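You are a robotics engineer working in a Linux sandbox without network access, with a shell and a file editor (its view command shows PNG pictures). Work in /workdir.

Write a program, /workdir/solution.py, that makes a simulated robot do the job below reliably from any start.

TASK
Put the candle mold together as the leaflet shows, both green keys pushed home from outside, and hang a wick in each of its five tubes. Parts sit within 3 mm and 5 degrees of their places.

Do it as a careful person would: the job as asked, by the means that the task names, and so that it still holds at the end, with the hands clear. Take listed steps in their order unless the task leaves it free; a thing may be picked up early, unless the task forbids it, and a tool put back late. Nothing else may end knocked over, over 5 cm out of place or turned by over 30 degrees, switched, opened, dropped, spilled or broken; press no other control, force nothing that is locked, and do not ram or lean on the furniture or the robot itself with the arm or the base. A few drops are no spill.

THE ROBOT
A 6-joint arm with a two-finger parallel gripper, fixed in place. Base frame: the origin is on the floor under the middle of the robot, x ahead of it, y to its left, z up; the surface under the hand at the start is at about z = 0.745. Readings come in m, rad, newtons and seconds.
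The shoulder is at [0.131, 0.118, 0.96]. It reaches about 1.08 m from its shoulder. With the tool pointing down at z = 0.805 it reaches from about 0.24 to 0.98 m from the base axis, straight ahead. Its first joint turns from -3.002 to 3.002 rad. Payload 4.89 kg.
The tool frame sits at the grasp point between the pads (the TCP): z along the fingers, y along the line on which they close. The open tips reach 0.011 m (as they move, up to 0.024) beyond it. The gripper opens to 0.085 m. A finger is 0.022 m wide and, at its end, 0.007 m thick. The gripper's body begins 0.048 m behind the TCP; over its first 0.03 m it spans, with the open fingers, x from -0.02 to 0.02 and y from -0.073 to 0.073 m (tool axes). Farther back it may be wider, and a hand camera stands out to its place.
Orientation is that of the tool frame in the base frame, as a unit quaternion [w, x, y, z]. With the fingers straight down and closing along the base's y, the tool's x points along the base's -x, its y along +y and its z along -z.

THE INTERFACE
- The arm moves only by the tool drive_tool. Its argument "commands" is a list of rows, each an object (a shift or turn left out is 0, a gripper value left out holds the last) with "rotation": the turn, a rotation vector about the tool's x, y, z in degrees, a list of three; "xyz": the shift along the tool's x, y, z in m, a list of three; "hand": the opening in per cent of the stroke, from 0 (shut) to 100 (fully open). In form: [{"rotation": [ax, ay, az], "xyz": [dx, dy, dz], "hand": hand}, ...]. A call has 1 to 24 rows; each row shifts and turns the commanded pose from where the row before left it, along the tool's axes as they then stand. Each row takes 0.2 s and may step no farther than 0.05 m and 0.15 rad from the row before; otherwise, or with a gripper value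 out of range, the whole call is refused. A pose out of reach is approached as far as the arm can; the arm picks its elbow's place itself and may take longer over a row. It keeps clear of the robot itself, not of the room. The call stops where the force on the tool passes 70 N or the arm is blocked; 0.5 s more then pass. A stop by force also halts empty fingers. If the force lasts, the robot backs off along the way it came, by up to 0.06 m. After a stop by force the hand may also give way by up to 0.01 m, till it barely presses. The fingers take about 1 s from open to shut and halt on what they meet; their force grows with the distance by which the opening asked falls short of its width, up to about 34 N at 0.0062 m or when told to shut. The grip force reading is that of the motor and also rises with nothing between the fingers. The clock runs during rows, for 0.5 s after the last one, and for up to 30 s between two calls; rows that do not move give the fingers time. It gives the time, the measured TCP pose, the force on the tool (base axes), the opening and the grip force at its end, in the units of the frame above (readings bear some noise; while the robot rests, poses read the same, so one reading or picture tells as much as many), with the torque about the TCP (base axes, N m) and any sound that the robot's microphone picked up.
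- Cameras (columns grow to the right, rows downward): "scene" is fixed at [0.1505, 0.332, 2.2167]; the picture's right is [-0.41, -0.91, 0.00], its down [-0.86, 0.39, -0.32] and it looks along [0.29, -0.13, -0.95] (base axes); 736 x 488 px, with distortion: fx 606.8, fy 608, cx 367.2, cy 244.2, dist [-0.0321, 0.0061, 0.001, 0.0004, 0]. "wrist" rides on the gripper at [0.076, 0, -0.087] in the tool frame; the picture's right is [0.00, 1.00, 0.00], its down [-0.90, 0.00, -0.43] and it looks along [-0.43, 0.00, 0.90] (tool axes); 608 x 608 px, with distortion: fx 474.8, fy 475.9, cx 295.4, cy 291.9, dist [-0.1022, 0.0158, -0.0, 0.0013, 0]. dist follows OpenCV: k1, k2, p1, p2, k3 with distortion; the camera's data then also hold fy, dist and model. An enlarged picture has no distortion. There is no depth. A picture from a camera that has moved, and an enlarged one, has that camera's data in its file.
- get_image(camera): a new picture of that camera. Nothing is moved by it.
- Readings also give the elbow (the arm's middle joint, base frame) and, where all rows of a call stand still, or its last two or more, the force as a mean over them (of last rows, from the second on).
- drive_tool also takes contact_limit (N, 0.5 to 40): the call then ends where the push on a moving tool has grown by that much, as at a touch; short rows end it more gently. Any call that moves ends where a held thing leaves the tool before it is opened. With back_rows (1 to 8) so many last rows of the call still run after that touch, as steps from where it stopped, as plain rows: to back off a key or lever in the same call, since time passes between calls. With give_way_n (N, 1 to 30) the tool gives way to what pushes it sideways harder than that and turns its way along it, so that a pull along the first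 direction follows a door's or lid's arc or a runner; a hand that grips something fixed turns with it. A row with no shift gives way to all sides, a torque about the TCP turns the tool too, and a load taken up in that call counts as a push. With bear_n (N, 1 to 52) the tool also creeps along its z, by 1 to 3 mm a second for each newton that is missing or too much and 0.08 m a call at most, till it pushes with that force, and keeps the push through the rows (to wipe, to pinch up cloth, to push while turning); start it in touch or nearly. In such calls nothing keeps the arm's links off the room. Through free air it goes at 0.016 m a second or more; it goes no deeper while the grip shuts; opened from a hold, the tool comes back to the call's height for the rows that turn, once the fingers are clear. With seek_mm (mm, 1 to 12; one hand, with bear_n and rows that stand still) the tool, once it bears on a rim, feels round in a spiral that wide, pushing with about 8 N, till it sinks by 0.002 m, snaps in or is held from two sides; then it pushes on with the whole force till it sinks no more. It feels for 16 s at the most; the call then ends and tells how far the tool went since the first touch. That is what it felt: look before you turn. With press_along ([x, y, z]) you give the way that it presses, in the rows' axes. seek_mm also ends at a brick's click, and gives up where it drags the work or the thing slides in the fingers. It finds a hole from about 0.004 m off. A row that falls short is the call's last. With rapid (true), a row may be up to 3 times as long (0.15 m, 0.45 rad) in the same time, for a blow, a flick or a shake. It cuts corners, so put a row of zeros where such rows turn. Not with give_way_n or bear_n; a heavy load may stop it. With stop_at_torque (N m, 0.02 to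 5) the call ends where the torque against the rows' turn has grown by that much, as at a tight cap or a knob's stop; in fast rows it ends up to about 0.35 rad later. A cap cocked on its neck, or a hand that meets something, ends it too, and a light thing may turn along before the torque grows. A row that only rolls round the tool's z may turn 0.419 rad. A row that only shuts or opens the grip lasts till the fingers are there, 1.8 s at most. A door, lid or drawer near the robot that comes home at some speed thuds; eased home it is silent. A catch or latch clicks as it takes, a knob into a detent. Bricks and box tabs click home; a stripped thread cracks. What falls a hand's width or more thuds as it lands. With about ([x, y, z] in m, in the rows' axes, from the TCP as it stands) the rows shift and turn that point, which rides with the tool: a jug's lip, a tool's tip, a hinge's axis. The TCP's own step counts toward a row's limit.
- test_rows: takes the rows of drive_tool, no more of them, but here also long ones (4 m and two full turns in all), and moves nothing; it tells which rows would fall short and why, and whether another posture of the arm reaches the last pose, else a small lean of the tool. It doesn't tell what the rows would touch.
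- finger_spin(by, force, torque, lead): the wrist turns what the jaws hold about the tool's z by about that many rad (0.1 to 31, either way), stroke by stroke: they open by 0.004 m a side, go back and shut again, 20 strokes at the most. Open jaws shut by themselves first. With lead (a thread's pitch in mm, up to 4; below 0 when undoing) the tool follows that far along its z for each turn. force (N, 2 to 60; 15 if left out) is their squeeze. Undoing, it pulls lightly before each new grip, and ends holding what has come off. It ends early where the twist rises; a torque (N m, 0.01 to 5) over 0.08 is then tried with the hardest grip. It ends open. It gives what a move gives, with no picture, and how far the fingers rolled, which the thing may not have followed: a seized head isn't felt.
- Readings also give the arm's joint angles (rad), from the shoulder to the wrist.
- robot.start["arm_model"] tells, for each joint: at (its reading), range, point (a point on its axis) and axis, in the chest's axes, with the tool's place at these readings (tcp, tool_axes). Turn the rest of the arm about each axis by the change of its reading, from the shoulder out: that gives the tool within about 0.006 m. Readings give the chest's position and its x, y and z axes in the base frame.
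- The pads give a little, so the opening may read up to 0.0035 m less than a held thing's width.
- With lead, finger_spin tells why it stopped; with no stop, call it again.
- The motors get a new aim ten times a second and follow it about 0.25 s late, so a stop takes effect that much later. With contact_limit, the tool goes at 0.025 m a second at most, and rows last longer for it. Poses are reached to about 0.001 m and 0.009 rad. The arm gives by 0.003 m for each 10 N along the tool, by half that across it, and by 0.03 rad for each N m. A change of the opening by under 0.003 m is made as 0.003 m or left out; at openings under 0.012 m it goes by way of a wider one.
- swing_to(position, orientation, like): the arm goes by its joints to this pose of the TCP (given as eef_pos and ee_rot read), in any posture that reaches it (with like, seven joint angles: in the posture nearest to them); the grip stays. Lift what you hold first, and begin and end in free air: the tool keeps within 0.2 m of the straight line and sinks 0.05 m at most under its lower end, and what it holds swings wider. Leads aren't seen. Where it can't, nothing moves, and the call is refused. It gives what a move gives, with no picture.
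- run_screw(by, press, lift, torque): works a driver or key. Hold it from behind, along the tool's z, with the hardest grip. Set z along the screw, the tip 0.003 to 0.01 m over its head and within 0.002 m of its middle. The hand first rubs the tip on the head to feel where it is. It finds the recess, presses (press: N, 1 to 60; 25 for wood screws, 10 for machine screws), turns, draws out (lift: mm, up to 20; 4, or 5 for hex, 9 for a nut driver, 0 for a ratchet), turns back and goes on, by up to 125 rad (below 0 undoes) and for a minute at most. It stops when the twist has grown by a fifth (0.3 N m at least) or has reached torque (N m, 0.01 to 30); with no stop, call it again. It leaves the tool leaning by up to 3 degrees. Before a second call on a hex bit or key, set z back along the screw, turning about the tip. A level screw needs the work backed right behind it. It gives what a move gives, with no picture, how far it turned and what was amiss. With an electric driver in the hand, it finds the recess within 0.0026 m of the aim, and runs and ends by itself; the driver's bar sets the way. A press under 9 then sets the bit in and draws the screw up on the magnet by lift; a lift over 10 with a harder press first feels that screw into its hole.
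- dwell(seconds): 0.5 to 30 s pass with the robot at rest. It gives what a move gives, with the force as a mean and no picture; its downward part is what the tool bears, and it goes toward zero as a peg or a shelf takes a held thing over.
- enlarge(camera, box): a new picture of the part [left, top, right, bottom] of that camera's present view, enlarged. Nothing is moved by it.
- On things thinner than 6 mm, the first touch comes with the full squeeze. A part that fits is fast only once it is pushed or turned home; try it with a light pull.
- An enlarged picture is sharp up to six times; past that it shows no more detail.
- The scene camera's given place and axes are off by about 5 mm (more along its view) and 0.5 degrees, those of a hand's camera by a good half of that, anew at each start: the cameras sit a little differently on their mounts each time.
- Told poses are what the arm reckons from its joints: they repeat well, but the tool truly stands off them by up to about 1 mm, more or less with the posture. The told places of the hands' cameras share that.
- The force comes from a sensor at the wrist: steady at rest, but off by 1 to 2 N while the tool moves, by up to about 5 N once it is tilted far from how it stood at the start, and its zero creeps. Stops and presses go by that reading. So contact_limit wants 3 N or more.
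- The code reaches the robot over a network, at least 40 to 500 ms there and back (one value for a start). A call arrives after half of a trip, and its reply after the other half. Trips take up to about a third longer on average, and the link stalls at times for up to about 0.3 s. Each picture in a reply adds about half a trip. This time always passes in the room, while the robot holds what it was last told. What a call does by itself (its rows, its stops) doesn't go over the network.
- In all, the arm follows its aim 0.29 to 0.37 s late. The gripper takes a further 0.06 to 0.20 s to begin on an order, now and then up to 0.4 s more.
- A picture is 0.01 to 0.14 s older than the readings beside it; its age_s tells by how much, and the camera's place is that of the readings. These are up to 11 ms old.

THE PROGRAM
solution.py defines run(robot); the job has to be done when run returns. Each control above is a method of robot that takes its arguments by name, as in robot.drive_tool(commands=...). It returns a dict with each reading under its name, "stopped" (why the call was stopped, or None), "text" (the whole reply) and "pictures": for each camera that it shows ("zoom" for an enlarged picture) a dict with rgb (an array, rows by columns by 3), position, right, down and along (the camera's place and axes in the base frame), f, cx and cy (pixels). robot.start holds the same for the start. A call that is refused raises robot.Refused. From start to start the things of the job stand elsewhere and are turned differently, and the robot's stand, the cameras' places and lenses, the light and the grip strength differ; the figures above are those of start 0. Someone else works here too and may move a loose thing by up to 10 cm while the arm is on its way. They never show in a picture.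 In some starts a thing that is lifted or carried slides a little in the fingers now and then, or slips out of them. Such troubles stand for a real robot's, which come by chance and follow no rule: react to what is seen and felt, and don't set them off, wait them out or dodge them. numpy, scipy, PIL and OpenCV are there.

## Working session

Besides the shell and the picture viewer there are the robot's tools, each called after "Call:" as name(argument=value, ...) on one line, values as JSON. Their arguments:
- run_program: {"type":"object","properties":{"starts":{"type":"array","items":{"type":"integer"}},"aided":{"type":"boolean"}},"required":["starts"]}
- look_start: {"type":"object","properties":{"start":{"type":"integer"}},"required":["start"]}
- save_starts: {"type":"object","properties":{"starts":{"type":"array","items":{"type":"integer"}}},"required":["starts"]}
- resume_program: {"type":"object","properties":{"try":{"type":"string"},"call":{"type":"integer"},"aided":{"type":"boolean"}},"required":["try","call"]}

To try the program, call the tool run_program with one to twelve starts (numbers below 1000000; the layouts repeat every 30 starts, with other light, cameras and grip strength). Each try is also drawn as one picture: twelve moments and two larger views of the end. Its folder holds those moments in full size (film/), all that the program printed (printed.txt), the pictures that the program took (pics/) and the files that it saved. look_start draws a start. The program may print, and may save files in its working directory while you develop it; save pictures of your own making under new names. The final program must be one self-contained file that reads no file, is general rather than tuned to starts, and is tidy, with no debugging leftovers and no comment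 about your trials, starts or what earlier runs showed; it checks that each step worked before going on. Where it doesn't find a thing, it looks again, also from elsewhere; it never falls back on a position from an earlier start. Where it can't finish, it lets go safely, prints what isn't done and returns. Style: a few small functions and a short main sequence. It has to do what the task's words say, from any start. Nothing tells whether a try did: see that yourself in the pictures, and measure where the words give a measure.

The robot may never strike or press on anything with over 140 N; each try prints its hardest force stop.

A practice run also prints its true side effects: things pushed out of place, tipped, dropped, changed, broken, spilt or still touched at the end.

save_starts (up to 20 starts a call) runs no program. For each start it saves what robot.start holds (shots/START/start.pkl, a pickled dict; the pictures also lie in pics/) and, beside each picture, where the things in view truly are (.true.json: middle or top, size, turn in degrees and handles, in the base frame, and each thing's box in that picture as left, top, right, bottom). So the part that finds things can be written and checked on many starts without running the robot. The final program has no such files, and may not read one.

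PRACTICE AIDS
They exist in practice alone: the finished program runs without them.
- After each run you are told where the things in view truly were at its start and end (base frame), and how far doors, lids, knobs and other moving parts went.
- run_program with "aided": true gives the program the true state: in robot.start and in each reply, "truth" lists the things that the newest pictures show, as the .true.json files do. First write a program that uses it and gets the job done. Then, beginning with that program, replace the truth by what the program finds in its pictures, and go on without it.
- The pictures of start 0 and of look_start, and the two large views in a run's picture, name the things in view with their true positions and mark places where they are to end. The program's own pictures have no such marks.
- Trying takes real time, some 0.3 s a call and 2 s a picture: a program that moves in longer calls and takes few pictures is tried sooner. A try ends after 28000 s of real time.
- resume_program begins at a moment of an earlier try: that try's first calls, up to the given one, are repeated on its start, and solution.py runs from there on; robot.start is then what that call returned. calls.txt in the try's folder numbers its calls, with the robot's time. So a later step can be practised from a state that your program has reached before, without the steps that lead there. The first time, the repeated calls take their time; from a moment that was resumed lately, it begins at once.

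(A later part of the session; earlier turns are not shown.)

```bash
cd /workdir
cat > chk.py <<'E'
import numpy as np
D={107:((587,102,36),[529,58,557,80,588,102,617,122,645,144],[646,143,529,59,557,80,616,122,588,101],[675,166,498,37]),
108:((669,66,-78),[654,135,676,30,668,64,683,-6,661,100],[668,65,654,136,675,30,683,-4,661,100],[691,-42,645,173]),
109:((717,6,-25),[718,7,686,21,784,-25,751,-10,654,37],[718,7,685,22,750,-10,784,-24,653,37],[817,-40,618,53]),
110:((696,152,-41),[668,175,643,198,697,153,723,129,750,103],[697,152,643,199,669,175,751,104,724,129],[614,224,778,80]),
111:((620,7,-22),[554,35,588,20,621,7,654,-6,688,-20],[654,-5,620,8,687,-19,554,35,586,21],[722,-35,519,49]),
112:((725,-14,15),[692,-24,795,5,727,-14,761,-5,656,-34],[761,-6,726,-14,795,4,691,-25,656,-35],[620,-44,831,14]),
113:((668,72,-27),[701,56,636,88,669,71,605,104,733,39],[669,72,700,55,636,87,604,105,733,38],[]),
114:((686,107,107),[664,177,687,106,709,38,698,72,676,141],[697,72,677,141,665,176,708,38,687,106],[654,211,718,2]),
115:((653,99,-135),[677,125,653,98,703,150,601,48,627,73],[627,74,702,151,677,126,601,49,653,99],[]),
116:((642,-121,-32),[613,-103,704,-160,643,-122,674,-140,582,-83],[612,-103,673,-139,582,-82,703,-159,643,-121],[736,-179,550,-63]),
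117:((438,439,15),[473,448,403,431,509,458,439,440,369,422],[473,449,438,441,508,458,403,432,369,422],[544,467,333,411]),
118:((627,66,-112),[641,99,627,65,654,132,600,0,613,33],[641,100,599,0,654,133,627,66,612,33],[])}
for s,((x,y,a),T,W,K) in D.items():
    f=lambda P:(np.array(P,float).reshape(-1,2)@(1,1j)-complex(x,y))*np.exp(-1j*np.radians(a))
    t,w=(np.sort_complex(f(P))-np.arange(-72,73,36) for P in (T,W))
    print(s,'tube max %.1f'%abs(t).max(),'wick max %.1f'%abs(w).max(),'wick vs tube %.1f'%abs(w-t).max(),'keys',np.round(np.sort_complex(f(K))-[-109.2,109.2],1) if K else '-')
E
python3 chk.py
python3 - <<'E'
import cv2,glob,os,numpy as np
ims=[]
for s in range(107,119):
    fs=sorted(glob.glob(f'/workdir/runs/029_start{s}/pics/*wrist.png'),key=lambda f:int(os.path.basename(f).split('_')[0]))
    im=cv2.imread(fs[-2])[20:420,70:540]; im=(255*(im/255.)**0.7).astype(np.uint8); cv2.putText(im,str(s),(4,18),0,0.6,(0,255,255),2); ims.append(im)
cv2.imwrite('/workdir/v/a.png',np.vstack([np.hstack(ims[i:i+4]) for i in (0,4,8)]))
E
```

```text
107 tube max 1.7 wick max 1.5 wick vs tube 1.4 keys [-1. -0.3j -0.4+0.1j]
108 tube max 2.2 wick max 1.7 wick vs tube 2.0 keys [-0.5-1.2j  1. -0.9j]
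109 tube max 2.3 wick max 1.8 wick vs tube 1.4 keys [-0.4+0.8j  0.9+0.6j]
110 tube max 1.8 wick max 1.4 wick vs tube 1.4 keys [ 0.1+0.5j -0.1-0.5j]
111 tube max 1.5 wick max 1.6 wick vs tube 2.2 keys [-0.2+1.1j  1.1-0.7j]
112 tube max 2.0 wick max 2.4 wick vs tube 1.4 keys [0. -1.8j 0.4-0.4j]
113 tube max 1.4 wick max 1.6 wick vs tube 1.4 keys -
114 tube max 2.0 wick max 1.6 wick vs tube 1.4 keys [-0.6+0.1j -0.4+0.2j]
115 tube max 1.6 wick max 2.2 wick vs tube 1.4 keys -
116 tube max 1.9 wick max 1.4 wick vs tube 1.4 keys [0.4+0.4j 1.3+0.6j]
117 tube max 1.7 wick max 2.3 wick vs tube 1.4 keys [0.5+0.1j 0.4-0.4j]
118 tube max 1.0 wick max 1.6 wick vs tube 1.0 keys -
```

View /workdir/v/a.png

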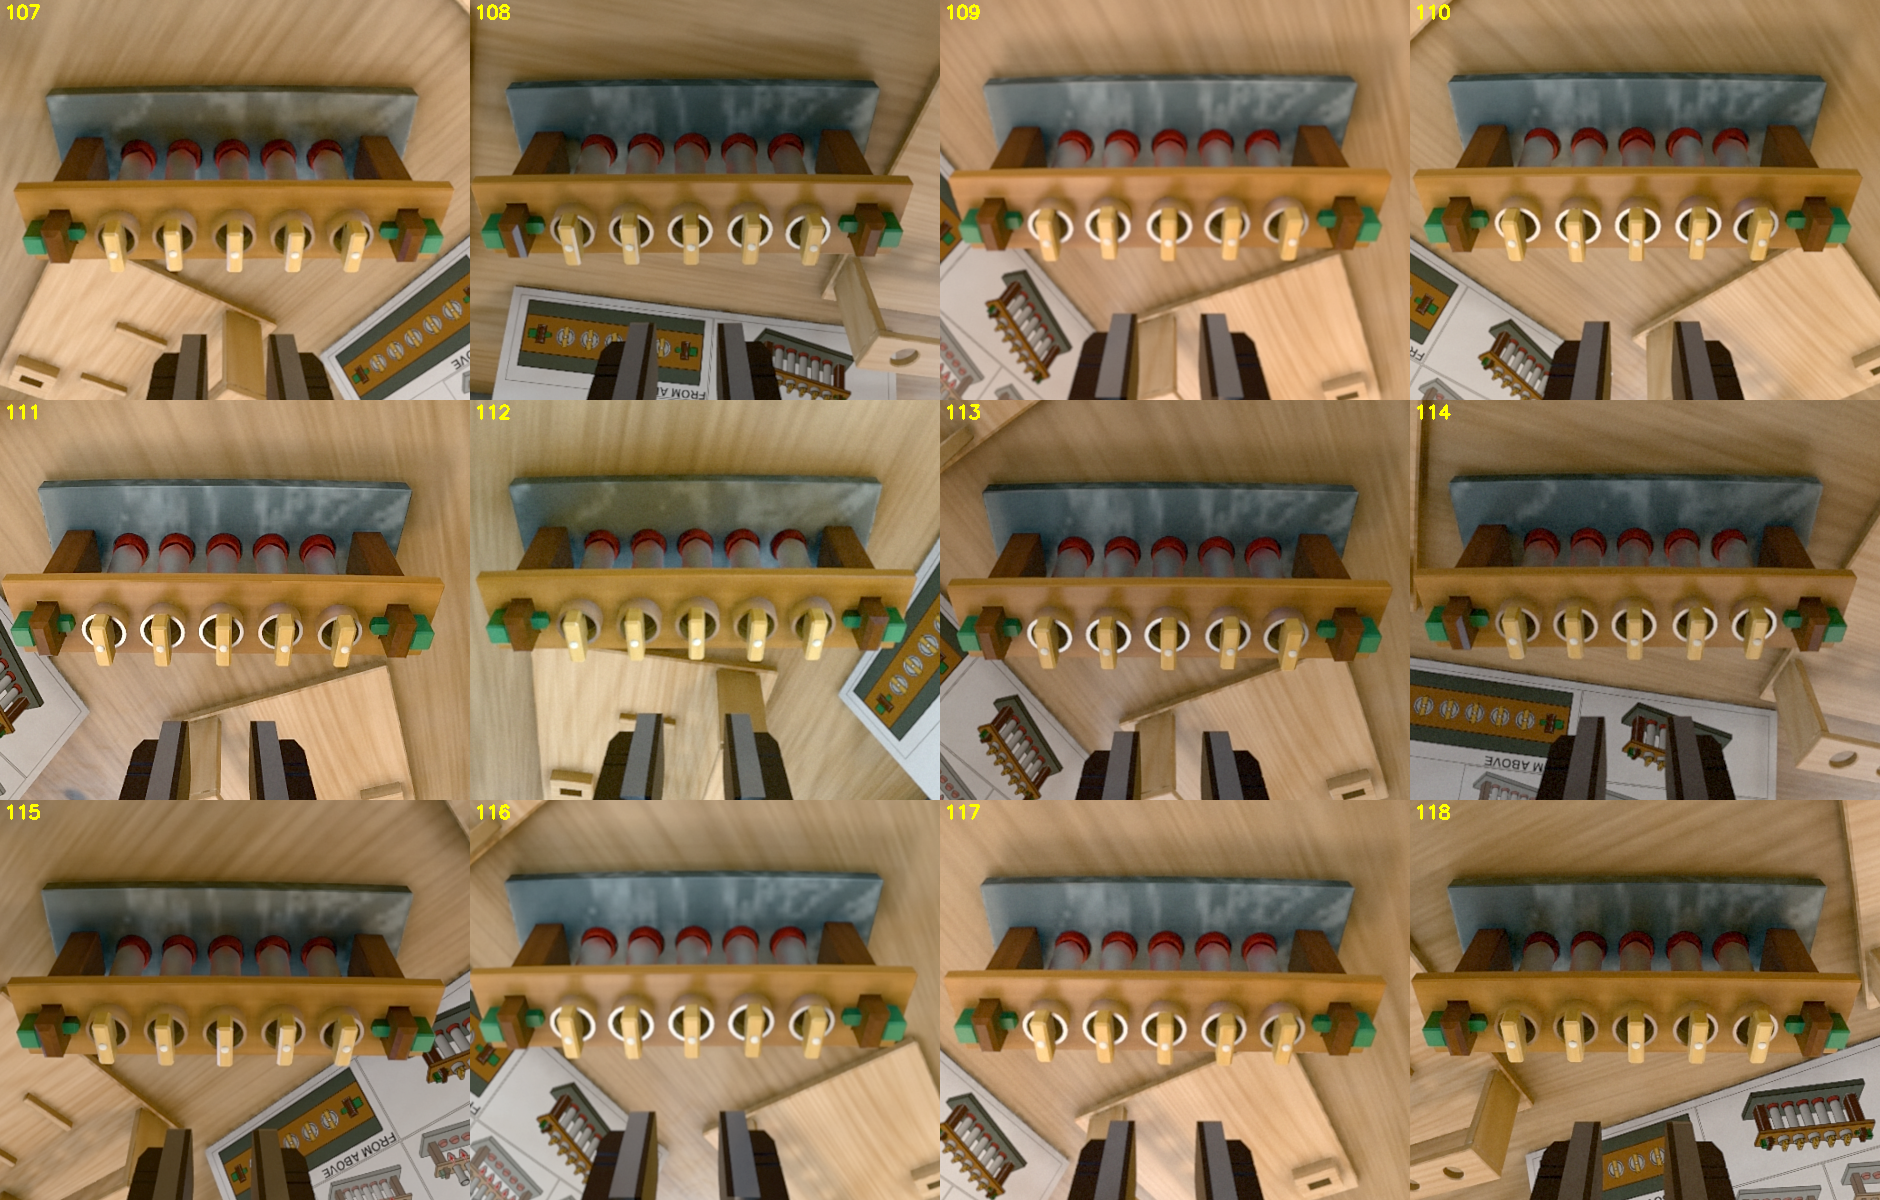

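```bash
cd /workdir && md5sum solution.py v/final_029.py && python3 -c "import ast;ast.parse(open('solution.py').read());print('parses')" && wc -l solution.py && grep -nE "open\(|imwrite|imread|pickle|truth|np\.save|np\.load" solution.py || echo "no file access / truth use"
```

```text
f9b22f13d550a3f711778a96d33f242b  solution.py
f9b22f13d550a3f711778a96d33f242b  v/final_029.py
parses
2181 solution.py
no file access / truth use
```

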